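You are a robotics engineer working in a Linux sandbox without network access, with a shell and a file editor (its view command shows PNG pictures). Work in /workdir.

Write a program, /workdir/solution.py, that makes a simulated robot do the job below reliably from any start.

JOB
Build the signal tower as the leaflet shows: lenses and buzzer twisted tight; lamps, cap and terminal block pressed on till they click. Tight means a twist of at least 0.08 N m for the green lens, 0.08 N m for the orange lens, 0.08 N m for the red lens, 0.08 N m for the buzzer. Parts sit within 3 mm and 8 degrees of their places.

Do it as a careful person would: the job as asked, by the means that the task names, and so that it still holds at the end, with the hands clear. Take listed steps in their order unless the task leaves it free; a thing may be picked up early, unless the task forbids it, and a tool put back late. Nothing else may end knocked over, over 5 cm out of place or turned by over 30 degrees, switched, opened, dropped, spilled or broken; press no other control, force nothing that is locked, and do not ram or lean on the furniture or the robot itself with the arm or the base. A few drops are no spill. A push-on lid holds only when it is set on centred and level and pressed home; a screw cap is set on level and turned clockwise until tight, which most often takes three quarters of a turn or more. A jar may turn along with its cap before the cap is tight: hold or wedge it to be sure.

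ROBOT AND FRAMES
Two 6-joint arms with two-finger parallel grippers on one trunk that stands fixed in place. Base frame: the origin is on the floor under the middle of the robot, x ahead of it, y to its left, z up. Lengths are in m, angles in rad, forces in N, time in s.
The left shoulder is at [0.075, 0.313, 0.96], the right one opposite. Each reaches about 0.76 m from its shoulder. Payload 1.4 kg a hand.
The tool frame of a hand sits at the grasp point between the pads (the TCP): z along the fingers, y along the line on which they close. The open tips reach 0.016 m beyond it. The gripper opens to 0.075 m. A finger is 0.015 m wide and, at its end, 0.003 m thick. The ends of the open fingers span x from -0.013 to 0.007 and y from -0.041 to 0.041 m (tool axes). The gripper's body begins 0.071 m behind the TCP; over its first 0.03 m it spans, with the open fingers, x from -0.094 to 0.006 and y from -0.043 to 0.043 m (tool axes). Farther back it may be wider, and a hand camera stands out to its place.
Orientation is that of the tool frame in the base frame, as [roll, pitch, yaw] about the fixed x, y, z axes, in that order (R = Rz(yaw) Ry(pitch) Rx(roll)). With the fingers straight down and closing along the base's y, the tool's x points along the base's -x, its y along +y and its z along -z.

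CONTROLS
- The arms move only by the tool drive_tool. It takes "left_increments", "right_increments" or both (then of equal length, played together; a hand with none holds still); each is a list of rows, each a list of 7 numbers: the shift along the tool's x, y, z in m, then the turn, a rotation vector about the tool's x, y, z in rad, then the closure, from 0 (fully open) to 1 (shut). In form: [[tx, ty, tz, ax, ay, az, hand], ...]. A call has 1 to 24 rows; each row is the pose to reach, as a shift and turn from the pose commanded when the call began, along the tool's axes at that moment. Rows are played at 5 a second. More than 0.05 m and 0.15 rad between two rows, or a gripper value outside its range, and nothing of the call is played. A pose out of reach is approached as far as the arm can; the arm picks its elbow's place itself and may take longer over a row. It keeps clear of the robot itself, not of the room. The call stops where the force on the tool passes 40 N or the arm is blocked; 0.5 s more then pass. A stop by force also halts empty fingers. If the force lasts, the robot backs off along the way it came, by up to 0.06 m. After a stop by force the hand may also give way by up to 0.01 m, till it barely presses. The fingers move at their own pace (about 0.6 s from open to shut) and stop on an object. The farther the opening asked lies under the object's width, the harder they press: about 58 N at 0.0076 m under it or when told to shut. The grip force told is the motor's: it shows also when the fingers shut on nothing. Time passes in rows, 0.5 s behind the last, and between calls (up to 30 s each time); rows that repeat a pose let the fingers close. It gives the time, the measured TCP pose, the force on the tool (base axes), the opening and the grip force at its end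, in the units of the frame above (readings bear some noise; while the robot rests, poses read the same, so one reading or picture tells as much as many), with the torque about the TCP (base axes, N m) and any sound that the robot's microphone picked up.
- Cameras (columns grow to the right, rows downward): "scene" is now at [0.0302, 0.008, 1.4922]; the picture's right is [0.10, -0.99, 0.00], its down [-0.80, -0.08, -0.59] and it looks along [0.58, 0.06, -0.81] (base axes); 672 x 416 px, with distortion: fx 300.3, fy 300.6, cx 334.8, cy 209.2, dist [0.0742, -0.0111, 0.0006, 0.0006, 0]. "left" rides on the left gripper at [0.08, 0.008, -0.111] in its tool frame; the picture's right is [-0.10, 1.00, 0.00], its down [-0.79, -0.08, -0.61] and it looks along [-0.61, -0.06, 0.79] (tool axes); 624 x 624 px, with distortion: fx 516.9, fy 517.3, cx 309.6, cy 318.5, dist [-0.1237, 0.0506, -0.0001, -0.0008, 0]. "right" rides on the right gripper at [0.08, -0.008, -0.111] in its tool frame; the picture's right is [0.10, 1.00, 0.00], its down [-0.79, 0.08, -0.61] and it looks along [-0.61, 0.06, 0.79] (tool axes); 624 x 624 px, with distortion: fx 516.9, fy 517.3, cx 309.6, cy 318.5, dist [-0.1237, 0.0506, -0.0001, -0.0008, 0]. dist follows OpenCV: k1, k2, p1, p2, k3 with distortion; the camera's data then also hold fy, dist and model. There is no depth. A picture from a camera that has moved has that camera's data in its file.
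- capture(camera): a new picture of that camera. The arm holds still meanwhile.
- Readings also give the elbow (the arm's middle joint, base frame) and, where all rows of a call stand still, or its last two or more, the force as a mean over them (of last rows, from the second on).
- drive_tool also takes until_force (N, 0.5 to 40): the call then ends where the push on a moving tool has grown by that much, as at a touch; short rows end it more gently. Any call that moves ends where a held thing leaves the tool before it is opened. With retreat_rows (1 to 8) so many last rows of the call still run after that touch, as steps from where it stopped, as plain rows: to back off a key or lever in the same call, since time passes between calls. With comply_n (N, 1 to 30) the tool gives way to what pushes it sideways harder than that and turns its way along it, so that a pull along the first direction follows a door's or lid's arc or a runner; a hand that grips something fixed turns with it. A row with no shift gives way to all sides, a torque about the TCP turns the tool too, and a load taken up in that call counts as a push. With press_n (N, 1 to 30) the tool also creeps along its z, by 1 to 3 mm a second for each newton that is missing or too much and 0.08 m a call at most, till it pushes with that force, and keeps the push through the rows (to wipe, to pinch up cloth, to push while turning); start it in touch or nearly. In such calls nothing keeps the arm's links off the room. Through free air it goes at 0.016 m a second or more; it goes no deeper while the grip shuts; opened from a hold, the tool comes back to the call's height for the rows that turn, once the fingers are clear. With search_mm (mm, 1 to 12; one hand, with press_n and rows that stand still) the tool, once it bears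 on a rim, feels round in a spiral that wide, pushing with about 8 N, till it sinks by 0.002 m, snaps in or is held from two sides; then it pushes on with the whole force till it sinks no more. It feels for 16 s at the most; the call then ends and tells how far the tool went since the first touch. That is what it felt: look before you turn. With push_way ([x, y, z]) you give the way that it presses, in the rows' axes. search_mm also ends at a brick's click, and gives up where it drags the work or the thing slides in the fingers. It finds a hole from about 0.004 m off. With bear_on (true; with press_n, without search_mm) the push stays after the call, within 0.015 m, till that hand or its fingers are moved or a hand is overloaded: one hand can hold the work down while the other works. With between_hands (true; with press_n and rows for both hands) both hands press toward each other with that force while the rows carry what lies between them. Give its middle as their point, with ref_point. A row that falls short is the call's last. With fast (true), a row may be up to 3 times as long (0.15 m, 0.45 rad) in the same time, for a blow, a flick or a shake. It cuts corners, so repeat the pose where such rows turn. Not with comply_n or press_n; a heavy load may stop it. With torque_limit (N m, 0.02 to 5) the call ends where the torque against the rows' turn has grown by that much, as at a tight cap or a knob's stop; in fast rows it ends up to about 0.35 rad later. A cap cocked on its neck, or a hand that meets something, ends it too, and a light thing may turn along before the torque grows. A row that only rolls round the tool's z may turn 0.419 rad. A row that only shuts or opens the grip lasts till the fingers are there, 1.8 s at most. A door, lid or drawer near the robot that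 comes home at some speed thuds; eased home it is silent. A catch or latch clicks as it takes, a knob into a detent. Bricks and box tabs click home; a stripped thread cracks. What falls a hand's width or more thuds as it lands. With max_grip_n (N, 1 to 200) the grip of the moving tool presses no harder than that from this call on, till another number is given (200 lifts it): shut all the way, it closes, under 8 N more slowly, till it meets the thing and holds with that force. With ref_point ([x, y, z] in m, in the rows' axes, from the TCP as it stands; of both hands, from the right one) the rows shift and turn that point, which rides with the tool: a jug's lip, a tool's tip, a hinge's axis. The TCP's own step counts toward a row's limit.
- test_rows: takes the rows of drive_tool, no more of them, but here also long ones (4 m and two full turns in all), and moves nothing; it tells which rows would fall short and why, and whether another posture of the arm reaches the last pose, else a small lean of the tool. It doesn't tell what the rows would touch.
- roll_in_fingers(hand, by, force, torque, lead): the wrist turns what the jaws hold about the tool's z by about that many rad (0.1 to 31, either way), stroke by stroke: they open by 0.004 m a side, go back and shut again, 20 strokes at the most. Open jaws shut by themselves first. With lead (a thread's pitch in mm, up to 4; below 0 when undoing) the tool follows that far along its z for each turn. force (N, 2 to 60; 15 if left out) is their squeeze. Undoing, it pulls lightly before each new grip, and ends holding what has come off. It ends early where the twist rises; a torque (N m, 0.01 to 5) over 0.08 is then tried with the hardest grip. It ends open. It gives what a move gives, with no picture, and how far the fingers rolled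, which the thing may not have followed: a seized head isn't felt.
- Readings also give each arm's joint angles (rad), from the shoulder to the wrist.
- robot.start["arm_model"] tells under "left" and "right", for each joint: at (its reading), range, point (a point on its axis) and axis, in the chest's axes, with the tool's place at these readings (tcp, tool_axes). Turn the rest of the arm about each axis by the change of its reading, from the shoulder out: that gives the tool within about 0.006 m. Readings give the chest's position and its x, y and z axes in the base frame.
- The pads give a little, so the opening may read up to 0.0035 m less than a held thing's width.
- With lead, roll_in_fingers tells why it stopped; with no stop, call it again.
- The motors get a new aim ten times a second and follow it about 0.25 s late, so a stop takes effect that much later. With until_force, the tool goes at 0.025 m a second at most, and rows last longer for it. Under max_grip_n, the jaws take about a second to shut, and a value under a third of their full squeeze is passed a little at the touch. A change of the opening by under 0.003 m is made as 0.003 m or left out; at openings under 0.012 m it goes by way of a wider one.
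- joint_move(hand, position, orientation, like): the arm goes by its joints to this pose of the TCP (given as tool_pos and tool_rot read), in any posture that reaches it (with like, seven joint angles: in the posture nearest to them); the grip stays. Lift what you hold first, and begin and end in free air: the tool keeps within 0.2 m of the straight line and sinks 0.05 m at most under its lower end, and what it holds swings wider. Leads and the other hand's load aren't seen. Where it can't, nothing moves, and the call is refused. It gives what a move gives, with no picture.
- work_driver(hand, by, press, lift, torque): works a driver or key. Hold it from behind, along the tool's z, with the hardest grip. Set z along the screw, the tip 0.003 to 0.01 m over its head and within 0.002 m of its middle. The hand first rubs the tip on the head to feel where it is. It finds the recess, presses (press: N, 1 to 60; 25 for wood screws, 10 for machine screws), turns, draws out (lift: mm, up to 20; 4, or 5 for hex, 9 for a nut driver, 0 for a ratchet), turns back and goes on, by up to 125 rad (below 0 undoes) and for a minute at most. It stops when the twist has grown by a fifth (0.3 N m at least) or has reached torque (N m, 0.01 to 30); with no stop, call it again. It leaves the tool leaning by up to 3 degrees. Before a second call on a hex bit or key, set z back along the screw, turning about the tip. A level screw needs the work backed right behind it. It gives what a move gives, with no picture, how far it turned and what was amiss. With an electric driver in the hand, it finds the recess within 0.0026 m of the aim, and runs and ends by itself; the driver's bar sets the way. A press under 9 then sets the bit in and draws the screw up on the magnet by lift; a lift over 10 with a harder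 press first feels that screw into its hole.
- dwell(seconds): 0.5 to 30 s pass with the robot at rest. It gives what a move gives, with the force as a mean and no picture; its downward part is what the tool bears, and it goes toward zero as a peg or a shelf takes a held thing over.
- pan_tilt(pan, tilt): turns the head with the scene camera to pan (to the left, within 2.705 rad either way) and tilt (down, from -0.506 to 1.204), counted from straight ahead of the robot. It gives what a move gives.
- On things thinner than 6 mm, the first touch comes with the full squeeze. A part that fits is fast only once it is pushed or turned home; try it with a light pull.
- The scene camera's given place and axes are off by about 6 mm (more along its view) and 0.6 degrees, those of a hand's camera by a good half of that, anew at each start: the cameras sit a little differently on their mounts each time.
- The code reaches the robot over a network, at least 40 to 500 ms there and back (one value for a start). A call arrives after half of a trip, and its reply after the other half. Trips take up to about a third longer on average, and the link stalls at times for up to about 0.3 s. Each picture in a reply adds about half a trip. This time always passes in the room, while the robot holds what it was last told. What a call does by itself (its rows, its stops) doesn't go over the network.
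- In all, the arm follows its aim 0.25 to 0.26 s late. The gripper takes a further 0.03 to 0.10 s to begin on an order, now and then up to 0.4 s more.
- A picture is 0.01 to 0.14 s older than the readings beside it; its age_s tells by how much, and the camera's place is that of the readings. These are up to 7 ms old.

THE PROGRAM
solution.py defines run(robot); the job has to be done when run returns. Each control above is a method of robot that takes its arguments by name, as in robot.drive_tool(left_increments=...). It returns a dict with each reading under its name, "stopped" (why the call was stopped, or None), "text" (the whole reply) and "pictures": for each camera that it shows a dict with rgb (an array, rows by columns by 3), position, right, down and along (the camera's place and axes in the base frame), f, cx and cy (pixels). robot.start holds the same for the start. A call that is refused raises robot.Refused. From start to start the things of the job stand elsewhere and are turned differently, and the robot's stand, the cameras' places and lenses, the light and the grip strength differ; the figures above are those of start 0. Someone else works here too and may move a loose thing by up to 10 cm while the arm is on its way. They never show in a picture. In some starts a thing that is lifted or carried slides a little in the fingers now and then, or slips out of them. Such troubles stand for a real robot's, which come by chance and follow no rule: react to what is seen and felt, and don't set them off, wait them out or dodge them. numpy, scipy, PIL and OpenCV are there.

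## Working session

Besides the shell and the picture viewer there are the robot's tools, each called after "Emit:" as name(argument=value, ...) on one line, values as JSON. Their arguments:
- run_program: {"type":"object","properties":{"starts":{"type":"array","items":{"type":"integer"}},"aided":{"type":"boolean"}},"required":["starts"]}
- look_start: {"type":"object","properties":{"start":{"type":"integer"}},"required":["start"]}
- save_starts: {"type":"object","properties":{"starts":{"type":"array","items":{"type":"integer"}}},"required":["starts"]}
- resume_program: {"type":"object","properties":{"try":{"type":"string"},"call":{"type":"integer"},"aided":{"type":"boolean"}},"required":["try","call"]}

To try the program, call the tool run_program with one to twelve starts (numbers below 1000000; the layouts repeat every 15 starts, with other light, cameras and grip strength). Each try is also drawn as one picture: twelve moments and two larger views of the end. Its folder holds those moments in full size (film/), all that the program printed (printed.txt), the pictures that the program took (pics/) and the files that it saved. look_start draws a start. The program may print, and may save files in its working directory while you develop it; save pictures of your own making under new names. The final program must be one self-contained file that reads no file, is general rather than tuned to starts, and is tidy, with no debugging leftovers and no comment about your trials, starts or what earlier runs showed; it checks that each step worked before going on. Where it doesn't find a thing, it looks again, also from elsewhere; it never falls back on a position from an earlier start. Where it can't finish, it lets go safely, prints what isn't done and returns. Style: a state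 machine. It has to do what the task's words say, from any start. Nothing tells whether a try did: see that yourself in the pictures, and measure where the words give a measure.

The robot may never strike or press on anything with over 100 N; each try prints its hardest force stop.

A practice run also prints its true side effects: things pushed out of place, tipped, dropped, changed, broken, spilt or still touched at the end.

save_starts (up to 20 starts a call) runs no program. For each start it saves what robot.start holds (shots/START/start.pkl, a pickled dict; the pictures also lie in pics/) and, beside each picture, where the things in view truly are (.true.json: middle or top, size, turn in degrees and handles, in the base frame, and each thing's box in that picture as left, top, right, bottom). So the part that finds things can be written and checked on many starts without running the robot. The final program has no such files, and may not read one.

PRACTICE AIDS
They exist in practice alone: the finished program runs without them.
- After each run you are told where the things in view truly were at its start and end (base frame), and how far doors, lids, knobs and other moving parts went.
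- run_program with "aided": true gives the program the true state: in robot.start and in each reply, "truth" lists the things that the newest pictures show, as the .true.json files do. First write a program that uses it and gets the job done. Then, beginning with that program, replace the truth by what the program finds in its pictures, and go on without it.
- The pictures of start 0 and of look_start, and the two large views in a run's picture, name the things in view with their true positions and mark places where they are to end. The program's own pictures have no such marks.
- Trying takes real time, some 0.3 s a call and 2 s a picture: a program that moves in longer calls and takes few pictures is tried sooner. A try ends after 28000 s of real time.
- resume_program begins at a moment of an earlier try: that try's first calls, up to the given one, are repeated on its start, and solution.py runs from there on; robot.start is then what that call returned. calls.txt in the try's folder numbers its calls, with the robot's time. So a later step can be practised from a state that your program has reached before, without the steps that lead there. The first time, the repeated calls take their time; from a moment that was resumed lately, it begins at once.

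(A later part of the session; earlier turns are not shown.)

```bash
cd /workdir && cat src/e_arm.py src/f_steps.py
```

```text
class Setback(Exception):
    """A step didn't go as it should."""


class OutOfReach(Setback):
    """The tower stands too far off for the present part."""


class Arm:
    """One arm with its camera. Poses are true ones: the arm learns how far its readings are off."""
    STIFFNESS = np.array([80.0, 80.0, 80.0, 10.0, 10.0, 10.0])      # of the joints, N m per rad
    WIDEST = 0.075
    ROW = (0.048, 0.145)      # the longest shift and turn of one row
    # What is learnt: each joint's offset and gain, the first joint's play, the shift of the
    # arm's base, and where the thing in view is.
    OFFSETS, GAINS, PLAY, BASE, MARK = slice(0, 6), slice(6, 12), 12, slice(13, 16), slice(16, 18)
    SPREAD = np.array([0.02, 0.035, 0.04] + [0.055] * 3 + [0.02] * 6 + [0.001] + [0.01] * 3 + [1, 1])
    WANDER = np.array([0.0] * 3 + [0.001] * 3 + [0.0] * 7 + [0.2 * MM] * 3 + [0, 0])

    def __init__(self, robot, side):
        self.robot, self.side = robot, side
        self.chain = Chain(robot.start, side)
        self.errors = np.zeros(18)
        self.errors[self.PLAY] = 0.002
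        # Amid its workspace the tool is read nearly right, whatever the joints' offsets are.
        spread = np.diag(self.SPREAD)
        spread[self.BASE, self.OFFSETS] = -self.chain.frames(Chain.MIDDLE)[1][:3] * self.SPREAD[self.OFFSETS]
        self.doubt = spread @ spread.T
        self.motors = self.chain.rest
        self.slack = 0.0              # where the first joint lies in its play, from -1 to 1
        self.closure = 0.0
        self.heard = ""
        self.parked = False
        self.take_readings(robot.start)
        self.mount = inverse(self.read_pose) @ View(robot.start["pictures"][side]).place
        self.follow()

    # -- what the arm knows

    def take_readings(self, reply):
        side = self.side
        self.read_pose = pose(reply[side + "_tool_pos"], Rotation.from_euler("xyz", reply[side + "_tool_rot"]).as_matrix())
        angles = np.array(reply[side + "_joint angles"])[self.chain.joints]
        motors = self.chain.solve(self.read_pose, angles)
        if motors is None:
            motors = angles
        self.slack = float(np.clip(self.slack - (motors[0] - self.motors[0]) / self.play, -1, 1))
        self.motors = motors
        self.opening = reply[side + "_grip_width"]
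        self.squeeze = reply[side + "_grip_force"]
        self.twist = reply[side + "_ft_torque"][2]
        self.heard += "".join(line for line in reply["text"].splitlines() if line.startswith("heard"))

    @property
    def play(self):
        return max(self.errors[self.PLAY], 0.0005)

    def links(self, errors):
        angles = self.motors + errors[self.OFFSETS] + errors[self.GAINS] * (self.motors - Chain.MIDDLE)
        angles[0] += errors[self.PLAY] * self.slack
        return angles

    def motors_for(self, links):
        return (links - self.errors[self.OFFSETS] + self.errors[self.GAINS] * Chain.MIDDLE) / (1 + self.errors[self.GAINS])

    def tool_by(self, errors):
        return pose(errors[self.BASE]) @ self.chain.place(self.links(errors))

    @property
    def tool(self):
        return self.tool_by(self.errors)

    def height_doubt(self, tool):
        """By how much the tool's height may be off at about this pose."""
        links = self.chain.solve(self.eased(tool))
        rates = self.chain.frames(links)[1][2]
        row = np.r_[rates, rates * (links - Chain.MIDDLE), 0, UP, 0, 0]
        return float(np.sqrt(row @ self.doubt @ row))

    def expect(self, position, spread):
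        """Names the place of the thing that the next sightings are of."""
        self.errors[self.MARK] = position[:2]
        self.doubt[self.MARK, :] = self.doubt[:, self.MARK] = 0
        self.doubt[self.MARK, self.MARK] = np.eye(2) * spread ** 2

    def learn(self, place, height, tilt_noise=0.008):
        """Takes in a sighting of an upright thing of known height; gives its corrected pose."""
        seen = inverse(self.tool) @ place

        def misfit(errors):
            thing = self.tool_by(errors) @ seen
            return np.r_[thing[:2, 3] - errors[self.MARK], thing[2, 3] - height, thing[:2, 2]]

        doubt = self.doubt + np.diag(self.WANDER ** 2)
        noise = np.diag(np.square([0.7 * MM] * 3 + [tilt_noise] * 2))
        estimate = self.errors
        for _ in range(3):
            miss = misfit(estimate)
            rates = np.array([(misfit(estimate + step) - miss) / 1e-6 for step in np.eye(18) * 1e-6]).T
            surprise = miss + rates @ (self.errors - estimate)
            weight = np.linalg.inv(rates @ doubt @ rates.T + noise)
            gain = doubt @ rates.T @ weight
            estimate = self.errors - gain @ surprise
        if surprise @ weight @ surprise < 40:
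            self.errors, self.doubt = estimate, doubt - gain @ rates @ doubt
        else:
            self.doubt += np.diag(np.square(4 * self.WANDER))
            self.expect(place[:3, 3], 0.005)
        return self.tool @ seen

    def look(self):
        tool = self.tool
        view = View(self.robot.capture(camera=self.side)["pictures"][self.side], tool @ self.mount)
        view.covers = [(fingers(self.opening), tool)]
        return view

    def find_fingers(self):
        """Corrects the camera's place on the hand by where the fingers show."""
        view = self.look()
        shape, tool = view.covers.pop()
        fit = locate(view, Shape(lines=shape.lines), tool, 0.013, 0.01, 0.01)
        if fit.support > 0.7:
            self.mount = inverse(fit.place) @ view.place
        return fit.support > 0.7

    # -- moving

    def follow(self):
        """Takes the measured pose as the commanded one."""
        self.aim, self.aim_pose = self.motors, self.read_pose
        self.course, self.lean = self.links(self.errors)[0], self.slack
        self.trim = np.zeros(3)

    def can_reach(self, goal, elbow=0.55):
        """Whether the joints take the tool there, clear of their limits and with the elbow bent this far."""
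        links = self.chain.solve(nudged(goal, -self.errors[self.BASE]))
        if links is None:
            return False
        motors = self.motors_for(links)
        return bool(min(links[2], motors[2]) > elbow
                    and (np.minimum(motors - self.chain.low, self.chain.high - motors) > 0.06).all())

    def reaches_over(self, tool, rise, margin):
        """Whether it reaches the pose and the way up from it, also if they lie farther off by the margin."""
        outward = unit((tool[:3, 3] - self.chain.points[0]) * [1, 1, 0])
        return all(self.can_reach(nudged(tool, UP * up + outward * margin)) for up in (0, rise))

    def eased(self, goal):
        """The goal, with the fingers leant as far outward as it takes to reach it."""
        outward = unit(np.cross(goal[:3, 3] - self.chain.points[0], UP))
        for lean in np.arange(0, 0.9, 0.04):
            if self.can_reach(nudged(goal, rotation=outward * lean), 0.65):
                return nudged(goal, rotation=outward * lean)
        raise Setback("a pose is out of reach")

    def command_for(self, goal, force=(0, 0, 0)):
        """The motor angles that put the tool at the goal, or push with the force from there."""
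        links = self.chain.solve(nudged(goal, self.trim - self.errors[self.BASE]), self.links(self.errors))
        if links is None:
            raise Setback("a pose is out of reach")
        if abs(links[0] - self.course) > 0.0005:
            self.course, self.lean = links[0], -np.sign(links[0] - self.course)
        motors = self.motors_for(links) + self.chain.frames(links)[1][:3].T @ force / self.STIFFNESS
        motors[0] -= self.play * self.lean
        return np.clip(motors, self.chain.low + 0.01, self.chain.high - 0.01)

    def play_rows(self, commands, **options):
        for first in range(0, len(commands), 24):
            back = inverse(self.aim_pose)
            places = [self.chain.place(angles) for angles in commands[first:first + 24]]
            rows = [[*carry(back, p[:3, 3]), *turn_vector(back[:3, :3] @ p[:3, :3]), self.closure] for p in places]
            reply = self.robot.drive_tool(**{self.side + "_increments": np.array(rows).tolist()}, **options)
            self.aim, self.aim_pose = commands[first:first + 24][-1], places[-1]
            self.take_readings(reply)
            if reply["stopped"]:
                self.follow()
                raise Setback(f"the {self.side} arm stopped: {reply['stopped']}")

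    def glide(self, commands, pace=1.0, least=2):
        """Goes through the motor angles, starting and ending gently."""
        knots = np.array([self.aim, *commands])
        spans = [np.abs(b - a) * [22, 22, 16, 12, 9, 9] for a, b in zip(knots, knots[1:])]
        length = np.cumsum([0.0] + [max(span.max(), span[1:4].sum() / 2, 1e-6) for span in spans])
        for count in itertools.count(max(least, int(np.ceil(1.5 * length[-1] / pace)))):
            share = np.linspace(0, 1, count + 1)
            along = length[-1] * share ** 2 * (3 - 2 * share)
            path = np.array([np.interp(along, length, column) for column in knots.T]).T
            places = [self.chain.place(angles) for angles in path]
            rows = np.array([difference(b, a) for a, b in zip(places, places[1:])])
            if (np.linalg.norm(rows.reshape(-1, 2, 3), axis=2) < self.ROW).all():
                break
        self.play_rows([*path[1:], path[-1]])

    def move(self, *goals, force=(0, 0, 0), pace=1.0, least=2):
        self.glide([self.command_for(goal, force) for goal in goals], pace, least)

    def travel(self, *goals):
        """A move through free air, on which the fingers may lean otherwise than asked."""
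        self.trim, self.parked = np.zeros(3), False
        self.move(*(self.eased(goal) for goal in goals))

    def settle(self, goal, level=0.6 * MM, height=1.2 * MM, tries=5):
        """Moves to the goal and works off what the joints' friction leaves of the way."""
        for _ in range(tries):
            self.move(goal, pace=0.5)
            miss = goal[:3, 3] - self.tool[:3, 3]
            if np.hypot(*miss[:2]) < level and abs(miss[2]) < height:
                break
            self.trim = np.clip(self.trim + 0.8 * miss, -0.012, 0.012)

    def relax(self):
        """Stops pushing, and stays where it is."""
        self.glide([self.motors])
        self.trim = np.zeros(3)

    def push(self, goal, force):
        """Pushes down from the goal for a moment; tells whether something clicked."""
        self.heard = ""
        forces = np.interp(np.arange(24), [-1, 9, 13, 22], [0, force, force, 0])
        with suppress(Setback):
            self.play_rows([self.command_for(goal, -UP * value) for value in forces])
        return "snap" in self.heard or "click" in self.heard

    def slide(self, goal, floor):
        """Slides toward the goal under a light push, till it is there, held up or sunk to the floor."""
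        start, self.trim = pose(self.tool[:3, 3], goal[:3, :3]), np.zeros(3)
        way = unit((goal - start)[:3, 3] * [1, 1, 0])
        for lead in np.arange(0.002, 0.03, 0.002):
            if (goal - self.tool)[:3, 3] @ way < 0.6 * MM:
                return True
            if self.tool[2, 3] < floor or lead - (self.tool - start)[:3, 3] @ way > 0.014:
                break
            self.move(nudged(start, way * lead), force=-3 * UP, least=3)
        return False

    def set_opening(self, opening):
        self.closure = float(np.clip(1 - opening / self.WIDEST, 0, 1))
        self.play_rows([self.motors] * 3)

    def grip(self, force):
        self.closure, self.trim = 1.0, np.zeros(3)
        for _ in range(4):
            before = self.opening
            self.play_rows([self.motors] * 4, max_grip_n=force)
            if self.squeeze > 0.6 * force or abs(self.opening - before) < 0.0005:
                break

    def aside(self, height):
        """A pose out of the head's view of the tower, and out of the other arm's way."""
        heading = 0.5 if self.side == "left" else -0.12
        position = self.chain.points[0] + 0.27 * turn(UP * heading)[:, 0]
        return pose([*position[:2], height], tool_axes(heading, 0.35))

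    def park(self):
        goal = self.aside(1.08)
        reply = self.robot.joint_move(hand=self.side, position=goal[:3, 3].tolist(),
                                      orientation=Rotation.from_matrix(goal[:3, :3]).as_euler("xyz").tolist())
        self.take_readings(reply)
        self.follow()
        self.parked = True
        if not reply["stopped"]:
            self.aim, self.aim_pose = self.chain.solve(goal, self.motors), goal


# ---------------------------------------------------------------- the leaflet

@dataclass(frozen=True)
class Step:
    kind: Kind
    way: str           # "lay", "press" or "twist"
    top: float         # height of the part's top when it is home
    tips: float        # how far under its top the fingertips take it
    meets: float       # how far above home it enters its seat
    clears: float      # how far above home it passes over all else

    @property
    def grip(self):
        """How hard the fingers hold it."""
        return 55 if self.kind is TERMINAL else 30 if self.way == "press" else 15

    @property
    def release(self):
        """How much wider the fingers open to let it go."""
        return 0.02 if self.kind.round else 0.009

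    def grasp(self, place, heading, pitch):
        """The tool's pose that takes the part at this place, with the fingertips just off the floor at the lowest."""
        top = place[:3, 3]
        floor = next((z for z in FLOORS if z < top[2] - 0.002), FLOORS[-1])
        tool = grasp_pose(top, min(self.tips, max(top[2] - floor - 0.0007, 0.004)), heading, pitch)
        return backed(tool, 0.0, 0.002 if self.kind is JOINT else 0.0)

    def width_for(self, tool, place):
        """How wide the part at this place is between the fingers of this tool."""
        return self.kind.width if self.kind.round or abs(tool[:3, 1] @ place[:3, 0]) > 0.7 else 0.014


def leaflet():
    steps = [Step(TERMINAL, "press", SOCKET.top + 0.018, 0.012, 0.008, 0.037)]
    neck = FOOT.top
    for colour in COLOURS:
        steps += [Step(JOINT, "lay", neck - 0.006, 0.010, 0.011, 0.011),
                  Step(LAMPS[colour], "press", neck + 0.037, 0.028, 0.009, 0.009),
                  Step(LENSES[colour], "twist", neck + 0.037, 0.034, 0.006, 0.043)]
        neck += 0.037
    return steps + [Step(JOINT, "lay", neck - 0.006, 0.010, 0.011, 0.011),
                    Step(SOUNDER, "twist", neck + 0.026, 0.026, 0.006, 0.006),
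                    Step(LID, "press", neck + 0.034, 0.011, 0.006, 0.006)]


PITCHES = np.arange(0.35, 0.9, 0.05)      # how far the fingers may lean outward
SWINGS = np.array([0, 0.25, -0.25, 0.5, -0.5])      # headings to try, from the arm's bearing
MARGINS = ((0.025, 0.004), (0.008, 0.004), (0.006, 0.001))      # spare reach and clearance, best first
FINGERTIP = np.array([6.0, 0.0, 16.6]) * MM
# Balls round the camera and the gripper's body, as (x, y, z, radius) in the tool's frame.
BODY = np.array([(86, 0, -119, 23), (45, 0, -125, 20), (-20, 25, -85, 30), (-20, -25, -85, 30),
                 (-70, 25, -90, 30), (-70, -25, -90, 30), (-44, 0, -140, 42), (-44, 0, -210, 48)]) * MM


def grasp_pose(top, tips, heading, pitch):
    """The tool's pose that takes a part, given the middle of its top."""
    axes = tool_axes(heading, pitch)
    return pose(top - UP * tips - axes @ FINGERTIP - turn(UP * heading)[:, 0] * 0.002, axes)


def first(choices):
    return next(choices, None)


def heading_of(tool):
    return float(np.arctan2(-tool[0, 1], tool[1, 1]))


def headings(place, angles, bearing):
    """The headings at these angles to a thing, from either end, nearest to the bearing first."""
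    return [bearing + swing for swing in sorted((wrap(yaw_of(place) + angle - bearing, np.pi) for angle in angles), key=abs)]


def backed(tool, rise, back=0.0):
    """The tool's pose raised, and drawn back against its heading."""
    return nudged(tool, UP * rise - turn(UP * heading_of(tool))[:, 0] * back)


def swung(tool, centre, angle):
    """The tool's pose turned about the upright through a point."""
    return upright(centre, angle) @ pose(-centre) @ tool


def hand_is_clear(tool, opening, posts, gap):
    """Whether the hand stays off the boards and off things given as (top's middle, radius)."""
    finger = np.linspace(FINGER_SOLID, FINGER_SOLID[:, None], 8).reshape(-1, 3) + [0, opening / 2, 0]
    centres = carry(tool, np.vstack([BODY[:, :3], finger, finger * [1, -1, 1]]))
    radii = np.r_[BODY[:, 3], np.zeros(2 * len(finger))] + gap
    return bool((centres[:, 2] - radii > BOARD_TOP)[:len(BODY)].all()) and all(
        (np.hypot(np.maximum(np.linalg.norm(centres[:, :2] - top[:2], axis=1) - radius, 0),
                  np.maximum(centres[:, 2] - top[2], 0)) > radii).all() for top, radius in posts)


@dataclass
class Plan:
    arm: Arm
    pitch: float
    take: float        # headings, where the part is taken and where it is put
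    put: float
```

```bash
cd /workdir && cat src/a_head.py src/b_shape.py src/c_see.py
```

```text
"""Builds the signal tower of the leaflet with two arms, guided by the hand cameras."""
import copy
import itertools
from contextlib import suppress
from dataclasses import dataclass, field, replace

import cv2
import numpy as np
from numpy.lib.stride_tricks import sliding_window_view
from scipy.spatial import ConvexHull
from scipy.spatial.transform import Rotation

MM = 0.001
UP = np.array([0.0, 0.0, 1.0])


# ---------------------------------------------------------------- poses (4 x 4 matrices)

def pose(position=(0, 0, 0), axes=None):
    matrix = np.eye(4)
    matrix[:3, 3] = position
    if axes is not None:
        matrix[:3, :3] = axes
    return matrix


def turn(vector):
    vector = np.asarray(vector, float)
    return cv2.Rodrigues(vector)[0] if vector.ndim == 1 else Rotation.from_rotvec(vector).as_matrix()


def turn_vector(axes):
    return cv2.Rodrigues(np.ascontiguousarray(axes))[0].ravel()


def inverse(matrix):
    return pose(-matrix[:3, :3].T @ matrix[:3, 3], matrix[:3, :3].T)


def carry(matrix, points):
    return np.asarray(points) @ matrix[:3, :3].T + matrix[:3, 3]


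def nudged(matrix, shift=(0, 0, 0), rotation=(0, 0, 0)):
    """The pose shifted and turned about its own origin, both along the outer axes."""
    return pose(matrix[:3, 3] + shift, turn(rotation) @ matrix[:3, :3])


def difference(goal, start):
    """The shift and turn, as six numbers, that nudge start to goal."""
    return np.r_[goal[:3, 3] - start[:3, 3], turn_vector(goal[:3, :3] @ start[:3, :3].T)]


def unit(vector):
    return vector / (np.linalg.norm(vector, axis=-1, keepdims=True) + 1e-12)


def wrap(angle, period=2 * np.pi):
    return (angle + period / 2) % period - period / 2


def tilt_between(a, b):
    return float(np.arccos(np.clip(a @ b, -1, 1)))


def yaw_of(matrix):
    return float(np.arctan2(matrix[1, 0], matrix[0, 0]))


def upright(position, yaw=0.0):
    return pose(position, turn(UP * yaw))


def tool_axes(heading, pitch):
    """Fingers down, leaning toward the heading by pitch, and closing level across it."""
    return turn(UP * heading) @ turn([0, -pitch, 0]) @ np.diag([-1.0, 1.0, -1.0])


# ---------------------------------------------------------------- shapes of the parts

@dataclass
class Shape:
    """Edges that a camera can see, and the solids that hide them, in a thing's own frame.

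    A profile is a list of (radius, height, weight) rows, from the top outward and down. Its
    corners count in full where they form an outline, and by their weight elsewhere.
    """
    profiles: list = field(default_factory=list)
    lines: list = field(default_factory=list)     # (from, to, weight)
    tubes: list = field(default_factory=list)     # (inner radius, outer radius, bottom, top)
    blocks: list = field(default_factory=list)    # convex solids, as (normals, offsets)

    def __add__(self, other):
        return Shape(self.profiles + other.profiles, self.lines + other.lines,
                     self.tubes + other.tubes, self.blocks + other.blocks)

    def shifted(self, shift):
        """The shape moved in its own frame; round shapes move only along their axis."""
        return Shape([rows + [0, shift[2], 0] for rows in self.profiles],
                     [(a + shift, b + shift, weight) for a, b, weight in self.lines],
                     [(a, b, low + shift[2], high + shift[2]) for a, b, low, high in self.tubes],
                     [(normals, offsets + normals @ shift) for normals, offsets in self.blocks])

    def edges(self, eye, spacing):
        """Points, directions and weights along the edges that show from the eye."""
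        found = [edge for rows in self.profiles for edge in profile_edges(rows, eye, spacing)]
        found += [line_edge(a, b, weight, spacing) for a, b, weight in self.lines]
        points, along, weights = (np.concatenate(column) for column in zip(*found))
        seen = (weights > 0) & ~self.hides(points, eye)
        return points[seen], along[seen], weights[seen]

    def hides(self, points, eye, margin=-0.3 * MM):
        """Which of the points lie behind the solids, grown by the margin."""
        ray = eye - points + 1e-9
        hidden = np.zeros(len(points), bool)
        level = (ray[:, :2] ** 2).sum(1)
        nearest = -(points[:, :2] * ray[:, :2]).sum(1) / level
        miss = (points[:, :2] ** 2).sum(1) / level - nearest ** 2
        for inner, outer, low, high in self.tubes:
            ends = (np.array([[low - margin], [high + margin]]) - points[:, 2]) / ray[:, 2]
            half = np.sqrt(np.maximum((outer + margin) ** 2 / level - miss, 0))
            enter = np.maximum(np.maximum(ends.min(0), nearest - half), 0)
            leave = np.minimum(np.minimum(ends.max(0), nearest + half), 1)
            bore = np.sqrt(np.maximum((inner - margin) ** 2 * (inner > 0) / level - miss, 0))
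            hidden |= (enter < leave) & ((enter < nearest - bore) | (leave > nearest + bore))
        for normals, offsets in self.blocks:
            rate = ray @ normals.T
            cross = (offsets + margin - points @ normals.T) / rate
            enter = np.where(rate < 0, cross, 0).max(1)
            hidden |= np.maximum(enter, 0) < np.where(rate > 0, cross, 1).min(1)
        return hidden


def line_edge(a, b, weight, spacing):
    count = max(2, int(np.linalg.norm(b - a) / spacing))
    share = np.linspace(0, 1, count + 2)[1:-1, None]
    return a + share * (b - a), np.tile(unit(b - a), (count, 1)), np.full(count, float(weight))


def profile_edges(rows, eye, spacing):
    away, bearing = np.hypot(*eye[:2]), np.arctan2(eye[1], eye[0])
    steps = np.diff(rows[:, :2], axis=0)
    normals = np.c_[-steps[:, 1], steps[:, 0]]
    for (radius, height, weight), before, after in zip(rows[1:], normals, normals[1:]):
        angle = np.linspace(0, 2 * np.pi, max(12, int(2 * np.pi * radius / spacing)), endpoint=False)
        toward = np.c_[away * np.cos(angle) - radius, np.full(len(angle), eye[2] - height)]
        facing = (toward @ before > 0).astype(int) + (toward @ after > 0)
        convex = before[0] * after[1] - before[1] * after[0] < 0
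        out = np.c_[np.cos(angle + bearing), np.sin(angle + bearing), np.zeros(len(angle))]
        yield (radius * out + UP * height, np.cross(UP, out),
               np.choose(facing, [0.0, float(convex), weight]))
    for (radius, top, _), (other, bottom, _) in zip(rows, rows[1:]):
        if radius == other and top - bottom > 2 * MM and away > radius:
            for angle in bearing + np.array([1, -1]) * np.arccos(radius / away):
                side = radius * np.array([np.cos(angle), np.sin(angle), 0])
                yield line_edge(side + UP * top, side + UP * bottom, 1, spacing * 0.6)


def turned(profile, tubes):
    """A round shape from millimetres."""
    return Shape([np.array(profile) * [MM, MM, 1]], tubes=[tuple(np.array(t) * MM) for t in tubes])


def cuboid(low, high, solid=True):
    """A box from millimetres; one that isn't solid is only the rim of an opening."""
    low, high = np.array(low) * MM, np.array(high) * MM
    corners = [np.array([x, y, 0]) for x, y in
               ((low[0], low[1]), (high[0], low[1]), (high[0], high[1]), (low[0], high[1]))]
    sides = list(zip(corners, corners[1:] + corners[:1]))
    lines = [(a + UP * high[2], b + UP * high[2], 1) for a, b in sides]
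    if not solid:
        return Shape(lines=lines)
    lines += [(a + UP * low[2], b + UP * low[2], 0.7) for a, b in sides]
    lines += [(a + UP * low[2], a + UP * high[2], 1) for a in corners]
    return Shape(lines=lines, blocks=[(np.vstack([np.eye(3), -np.eye(3)]), np.r_[high, -low])])


# Each part's origin is the middle of its top.
POST = turned([(4.2, -9, 0), (4.2, -1.2, 0.5), (5.4, 0, 0.3), (19.7, 0, 1), (22.2, 0, 0),
               (23.5, -1.3, 0), (23.5, -11, 0), (27.5, -11, 0), (28, -11.5, 0), (28, -35, 0),
               (32, -35, 0), (34, -37, 0), (34, -39, 0), (0, -39, 0)],
              [(4.2, 22.2, -11, -1.2), (5.4, 22.2, -1.5, 0), (4.2, 23.5, -11.5, -1.3),
               (0, 28, -36, -11.5), (0, 34, -39, -37)])
LENS = turned([(20, -20, 0), (20, 0, 0.7), (22.4, 0, 0), (23.6, -1.5, 0), (23.6, -10.8, 0.3),
               (28, -10.8, 0.2), (28, -43.1, 0), (24, -43.1, 0)],
              [(20, 22.4, -2, 0), (20, 23.6, -12, -1.5), (20, 28, -43.1, -10.8)])
LAMP = turned([(4.2, -9, 0), (4.2, -1.2, 0.4), (5.7, 0, 0.3), (7.1, 0, 0.6), (13, 0, 0.4),
               (13, -11.7, 0), (13.1, -11.7, 0), (13.1, -37, 0), (0, -37, 0)],
              [(5.7, 13, -12, 0), (4.2, 13, -10, -1.2), (0, 13.1, -37, -9)])
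RING = turned([(26, -4.9, 0), (24.85, -4.9, 0), (24.85, 0, 0.1), (28, 0, 0.1), (28, -4.9, 0), (26, -4.9, 0)],
              [(24.85, 28, -4.9, 0)])
BUZZER = turned([(0, 0, 0), (22.2, 0, 0.2), (23.5, -1.3, 0.2), (23.5, -5.7, 0), (27.2, -5.7, 0),
                 (28, -6.4, 0.2), (28, -32, 0), (0, -32, 0)],
                [(0, 22.2, -2, 0), (0, 23.5, -7, -1.3), (0, 28, -32, -6.4)])
CAP = turned([(0, 0, 0), (26, 0, 0.2), (28, -2.1, 0.2), (28, -14, 0), (0, -14, 0)],
             [(0, 26, -2.2, 0), (0, 28, -14, -2.1)])
BLOCK = cuboid((-17, -6.9, -17.7), (17, 6.9, 0))
TONGUE = cuboid((-14, -3.7, -25.6), (14, 3.7, -17.7))
HEADER = cuboid((-18.1, -8, -10), (18.1, 8, 0)) + cuboid((-14.5, -4.5, 0), (14.5, 4.5, 0), solid=False)
HEADER_AT = np.array([52.2, -35.0, -28.5]) * MM      # from the top of the post
PLATE = cuboid((-75, -60, -51), (75, 60, -39.6)) + HEADER.shifted(HEADER_AT)
RAILS = cuboid((-30, 10.5, -12), (30, 15.5, -5)) + cuboid((-30, -15.5, -12), (30, -10.5, -5))

FINGER_OUTLINE = MM * np.array([(6.8, 18.7, -39.0), (6.7, 7.4, -11.7), (6.5, 2.6, 16.2), (5.1, 0.2, 16.9),
                                (-7.5, -0.4, 13.1), (-41.0, 1.5, -24.9)])
FINGER_SOLID = MM * np.array([(6.8, 18.7, -39.0), (6.5, 2.6, 16.2), (5.1, 0.2, 16.9), (-7.5, 0.0, 13.1),
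                              (-7.5, 2.6, 13.1), (-65.0, 2.9, -52.0), (-65.0, 24.0, -52.0),
                              (6.8, 2.9, -52.0), (6.8, 24.0, -52.0)])


def fingers(opening):
    """Both fingers in the tool's frame, outlined as the hand's camera sees them."""
    shape = Shape()
    for side in (1, -1):
        outline, solid = ((rows + [0, opening / 2, 0]) * [1, side, 1] for rows in (FINGER_OUTLINE, FINGER_SOLID))
        faces = ConvexHull(solid).equations
        shape += Shape(lines=[(a, b, 1) for a, b in zip(outline, outline[1:])],
                       blocks=[(faces[:, :3], -faces[:, 3])])
    return shape

# ---------------------------------------------------------------- fitting shapes to pictures

def ramp(values, none, full):
    return np.clip((values - none) / (full - none), 0, 1)


def tints(colours):
    """How well white-balanced colours agree with each tint, from 0 to 1."""
    r, g, b = np.moveaxis(colours + 0.02, -1, 0)
    light = (r + g + b) / 3
    plain = ramp(np.abs(r - b) / light + np.abs(g - b) / light, 0.55, 0.25)
    yellowness = (g - b) / np.maximum(r - b, 0.02)
    return {"green": ramp((g - np.maximum(r, b)) / g, 0.04, 0.22),
            "red": ramp((r - g) / r, 0.2, 0.4) * ramp(yellowness, 0.32, 0.2),
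            "orange": ramp((r - b) / r, 0.45, 0.62) * ramp(yellowness, 0.2, 0.32) * ramp(r - g, 0.1, 0.2),
            "wood": ramp((r - b) / r, 0.2, 0.3) * ramp(yellowness, 0.3, 0.45) * ramp(light, 0.5, 0.7),
            "dark": plain * ramp(light, 0.6, 0.35),
            "black": ramp(light, 0.42, 0.3) * ramp(np.ptp(colours, axis=-1), 0.12, 0.07),
            "plain": plain * ramp(light, 0.4, 0.6),
            "grey": plain * ramp(light, 0.15, 0.3) * ramp(light, 0.9, 0.65),
            "pale": plain * ramp(light, 0.7, 1.15)}


class View:
    """A picture with its lens and the place of its camera."""
    BINS = 12

    def __init__(self, picture, place=None):
        if place is None:
            axes = np.column_stack([picture[name] for name in ("right", "down", "along")])
            place = pose(picture["position"], Rotation.from_matrix(axes).as_matrix())
        self.place = place
        self.focal = np.array([picture["f"], picture.get("fy", picture["f"])])
        self.centre = np.array([picture["cx"], picture["cy"]])
        self.distortion = np.array(picture.get("dist", np.zeros(5)), float)
        self.rgb = np.asarray(picture["rgb"])
        self.image = cv2.GaussianBlur(self.rgb.astype(np.float32), (0, 0), 0.8)
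        self.covers = []      # (shape, pose) of things that may hide what is looked for
        self.mask = None      # where the colour is that of the thing looked for
        self._edge_maps = {}

    def only(self, tint):
        """The same view, for finding a thing of this colour."""
        if tint is None:
            return self
        pixels = self.image[::6, ::6].reshape(-1, 3)
        strength = np.ptp(pixels, axis=1) / (pixels.max(1) + 1)
        white = np.percentile(pixels[strength <= np.percentile(strength, 30)], 75, axis=0)
        black = 0.85 * np.percentile(pixels, 1, axis=0)
        shares = tints(np.maximum(self.image - black, 0) / (white - black))
        likeness = np.maximum(np.minimum(2 * shares[tint], 1), 0.5 * shares["black"])      # shadow hides colour
        view = copy.copy(self)
        view.mask = cv2.dilate(likeness.astype(np.float32), np.ones((5, 5), np.uint8))
        view._edge_maps = {}
        return view

    @property
    def eye(self):
        return self.place[:3, 3]

    def project(self, points):
        local = (np.asarray(points) - self.eye) @ self.place[:3, :3]
        x, y = np.moveaxis(np.clip(local[..., :2] / np.maximum(local[..., 2:], 1e-3), -2, 2), -1, 0)
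        k1, k2, p1, p2, k3 = self.distortion
        r2 = x * x + y * y
        gain = 1 + r2 * (k1 + r2 * (k2 + r2 * k3))
        return np.stack([x * gain + 2 * p1 * x * y + p2 * (r2 + 2 * x * x),
                         y * gain + 2 * p2 * x * y + p1 * (r2 + 2 * y * y)], -1) * self.focal + self.centre

    def inside(self, pixels, border=4):
        size = np.array(self.rgb.shape[1::-1])
        return ((pixels >= border) & (pixels <= size - 1 - border)).all(-1)

    def covered(self, points):
        hidden = np.zeros(len(points), bool)
        for shape, place in self.covers:
            back = inverse(place)
            hidden |= shape.hides(carry(back, points), carry(back, self.eye), 0.7 * MM)
        return hidden

    def sample(self, pixels, image=None):
        pixels = np.atleast_2d(pixels).astype(np.float32)
        grid = pixels if pixels.ndim == 3 else pixels[None]
        values = cv2.remap(self.image if image is None else image, grid[..., 0], grid[..., 1],
                           cv2.INTER_LINEAR, borderMode=cv2.BORDER_REPLICATE)
        return values if pixels.ndim == 3 else values[0]

    def outline(self, shape, place, spacing):
        """The shape's visible edge points (own frame), their pixels, normals and weights."""
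        points, along, weights = shape.edges(carry(inverse(place), self.eye), spacing)
        world = carry(place, points)
        pixels = self.project(world)
        tangent = unit(self.project(carry(place, points + 1e-4 * along)) - pixels)
        seen = self.inside(pixels) & ~self.covered(world)
        return points[seen], pixels[seen], (tangent[:, ::-1] * [1, -1])[seen], weights[seen]

    def fill(self, shape, place):
        """How much of the shape's silhouette has the colour that counts."""
        if self.mask is None:
            return 1.0
        across, up, _ = sight_axes(self, place[:3, 3])
        points = place[:3, 3] + np.mgrid[-60:60:2, -60:60:2].reshape(2, -1).T * MM @ np.array([across, up])
        back = inverse(place)
        points = points[shape.hides(carry(back, 2 * points - self.eye), carry(back, self.eye))]
        pixels = self.project(points[~self.covered(points)])
        return float(self.sample(pixels, self.mask).mean()) if len(pixels) else 0.0

    def edge_maps(self, cell):
        """Edge strength for each direction, on a grid of cells this many pixels wide."""
        if cell not in self._edge_maps:
            image = self.image
            for _ in range(int(np.log2(cell)) - 1):
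                image = cv2.pyrDown(image)
            gx = cv2.Sobel(image, cv2.CV_32F, 1, 0, scale=1 / 8)
            gy = cv2.Sobel(image, cv2.CV_32F, 0, 1, scale=1 / 8)
            xx, xy, yy = (cv2.GaussianBlur(np.einsum("ijk,ijk->ij", a, b), (0, 0), 0.8)
                          for a, b in ((gx, gx), (gx, gy), (gy, gy)))
            mask = 1 if self.mask is None else cv2.resize(self.mask, xx.shape[::-1], interpolation=cv2.INTER_AREA)
            maps = []
            for angle in np.arange(self.BINS) * np.pi / self.BINS:
                c, s = float(np.cos(angle)), float(np.sin(angle))
                across = c * c * xx + 2 * c * s * xy + s * s * yy
                strength = saturate(np.sqrt(np.maximum(across - 8 * (xx + yy - across), 0)))
                maps.append(cv2.pyrDown(strength * (0.3 + 0.7 * mask)))
            self._edge_maps[cell] = np.array(maps)
        return self._edge_maps[cell]

    def nearest_edges(self, pixels, normals, reach):
        """Along each normal: how far off the likeliest edge lies, and how strong it is."""
        steps = np.arange(-reach - 1, reach + 1.01, 0.5)
        line = pixels[:, None] + steps[:, None] * normals[:, None]
        side = (normals[:, ::-1] * [1, -1])[:, None]
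        profile = sum(self.sample(line + k * side) for k in (-1.5, 0, 1.5)) / 3
        slope = np.linalg.norm(profile[:, 2:] - profile[:, :-2], axis=2)
        inner, steps = slope[:, 1:-1], steps[2:-2]
        peak = (inner >= slope[:, 2:]) & (inner > slope[:, :-2])
        merit = peak * saturate(inner) * np.exp(-0.5 * (steps / (0.8 * reach)) ** 2)
        best, row = merit.argmax(1), np.arange(len(pixels))
        a, b, c = (slope[row, best + k] for k in range(3))
        offset = steps[best] + np.clip(0.25 * (a - c) / np.minimum(a - 2 * b + c, -1e-6), -0.5, 0.5)
        return offset, b * (merit.max(1) > 0)


def saturate(slope):
    return slope / (slope + 8.0)


@dataclass
class Fit:
    place: np.ndarray
    score: float       # mean edge strength under the outline
    support: float     # share of the outline that lies on an edge
    count: int

    @property
    def merit(self):
        return self.score * (0.5 + self.support)


def sight_axes(view, point):
    """Unit vectors across (level), up and along the line of sight to a point."""
    along = unit(point - view.eye)
    across = unit(np.cross(along, UP))
    return across, np.cross(across, along), along


def sweep(view, shape, place, cell, steps, counts):
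    """Scores a grid of placings round this one; gives the best shift for each of the others.

    The grid's axes are: across the picture, along the line of sight, two tilts and the spin.
    """
    origin = place[:3, 3]
    across, up, along = sight_axes(view, origin)
    metres = np.linalg.norm(origin - view.eye) / view.focal[0]
    points, _, normals, weights = view.outline(shape, place, (6 + 1.5 * cell) * metres)
    if len(points) < 10:
        return []
    bins = np.round(np.arctan2(normals[:, 1], normals[:, 0]) / np.pi * view.BINS).astype(int) % view.BINS
    grid = np.array(list(itertools.product(*(range(-n, n + 1) for n in counts[1:])))) * steps[1:]
    origins = origin + grid[:, :1] * along
    axes = turn(grid[:, 1:] @ np.array([across, np.cross(UP, across), place[:3, 2]])) @ place[:3, :3]
    pixels = view.project(points @ axes.transpose(0, 2, 1) + origins[:, None])
    radius = counts[0]
    width = 2 * radius + 1
    maps = np.pad(view.edge_maps(cell), ((0, 0), (width, width), (width, width)))
    windows = sliding_window_view(maps, (width, width), axis=(1, 2))
    cells = np.clip(np.round(pixels / cell).astype(int) + width - radius, 0, np.array(windows.shape[2:0:-1]) - 1)
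    shares = (weights / weights.sum()).astype(np.float32)
    scores = np.array([shares @ windows[bins, c[:, 1], c[:, 0]].reshape(len(c), -1) for c in cells])
    offsets = cell * (np.array(np.divmod(scores.argmax(1), width))[::-1].T - radius)
    slopes = (view.project(origin + MM * np.array([across, up])) - view.project(origin)) / MM
    origins = origins + offsets @ np.linalg.inv(slopes) @ np.array([across, up])
    return [(score, pose(*placing)) for score, *placing in zip(scores.max(1), origins, axes)]


def candidates(view, shape, guess, shift, tilt, spin, keep):
    """The best placings of the shape near the guess, by a search from coarse to fine."""
    distance = np.linalg.norm(guess[:3, 3] - view.eye)
    pixels = view.project(carry(guess, shape.edges(carry(inverse(guess), view.eye), 5 * MM)[0]))
    size = np.linalg.norm(pixels - pixels.mean(0), axis=1).max()
    per_pixel = np.array([distance / view.focal[0], 1.5 * distance / size, 2 / size, 2 / size, 1.5 / size])
    extents = np.array([shift, shift, tilt, tilt, spin])
    cell = 2
    while cell < size / 20 and shift > 6 * cell * per_pixel[0]:
        cell *= 2
    counts = np.ceil(extents / (cell * per_pixel) - 0.3).astype(int)
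    beam = [guess]
    while cell >= 2:
        found = [item for place in beam for item in sweep(view, shape, place, cell, cell * per_pixel, counts)
                 if abs(item[1][2, 3] - guess[2, 3]) < 1.1 * shift + 0.005]
        apart = 1.6 * cell * np.repeat(per_pixel[1:3], 3) * [0.5, 0.5, 0.5, 1, 1, 1]
        beam = []
        for _, place in sorted(found, key=lambda item: -item[0])[:10 * keep * cell]:
            if len(beam) < keep * cell // 2 and all(
                    np.linalg.norm(difference(place, other) / apart) > 1 for other in beam):
                beam.append(place)
        counts = np.minimum(counts, 1) * [3, 1, 1, 1, 1]
        cell //= 2
    return beam


def refine(view, shape, place, guess, spread, reaches=(4, 3, 2, 1.5, 1.5)):
    """Pulls the shape onto the picture's edges; spread is how far it may be from the guess."""
    spacing = 4 * np.linalg.norm(place[:3, 3] - view.eye) / view.focal[0]
    for reach in reaches:
        points, pixels, normals, weights = view.outline(shape, place, spacing)
        if len(points) < 20:
            return Fit(place, 0.0, 0.0, len(points))
        offsets, slopes = view.nearest_edges(pixels, normals, reach)
        world = carry(place, points)
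        pull = np.stack([((view.project(world + 1e-5 * axis) - pixels) * normals).sum(1) / 1e-5
                         for axis in np.eye(3)], 1)
        rates = np.hstack([pull, np.cross(world - place[:3, 3], pull)])
        own = np.kron(np.eye(2), place[:3, :3].T)
        prior = own.T @ np.diag(1 / np.square(spread)) @ own
        step = np.zeros(6)
        for _ in range(4):
            trust = weights * saturate(slopes) / (1 + ((rates @ step - offsets) / (0.3 * reach)) ** 2)
            step = np.linalg.solve(rates.T @ (trust[:, None] * rates) + prior,
                                   rates.T @ (trust * offsets) + prior @ difference(guess, place))
        place = nudged(place, step[:3], step[3:])
    close = np.exp(-0.5 * ((rates @ step - offsets) / 0.8) ** 2)
    fill = view.fill(shape, place)
    return Fit(place, fill ** 2 * float(np.average(saturate(slopes) * close, weights=weights)),
               ramp(fill, 0.5, 0.75) * float(np.average((slopes > 2.5) & (close > 0.5), weights=weights)), len(points))


def locate(view, shape, guess, shift, tilt, spin=0.0, keep=4):
    """The best fit of the shape within about this shift, tilt and spin of the guess."""
    spread = np.array([shift / 2] * 3 + [tilt / 2 + 1e-4] * 2 + [spin / 2 + 1e-4])
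    sectors = max(1, int(np.ceil(spin / 0.27)))
    starts = [guess]
    for angle in spin * (2 * np.arange(sectors) + 1 - sectors) / sectors:
        for reach in (shift, shift / 3) if shift > 0.018 else (shift,):
            starts += candidates(view, shape, guess @ upright((0, 0, 0), angle), reach, tilt, spin / sectors, keep)
    fits = [refine(view, shape, start, guess, spread) for start in starts]
    most = max(fit.count for fit in fits)
    return max(fits, key=lambda fit: fit.merit * min(1.0, fit.count / (0.85 * most + 1)))
```

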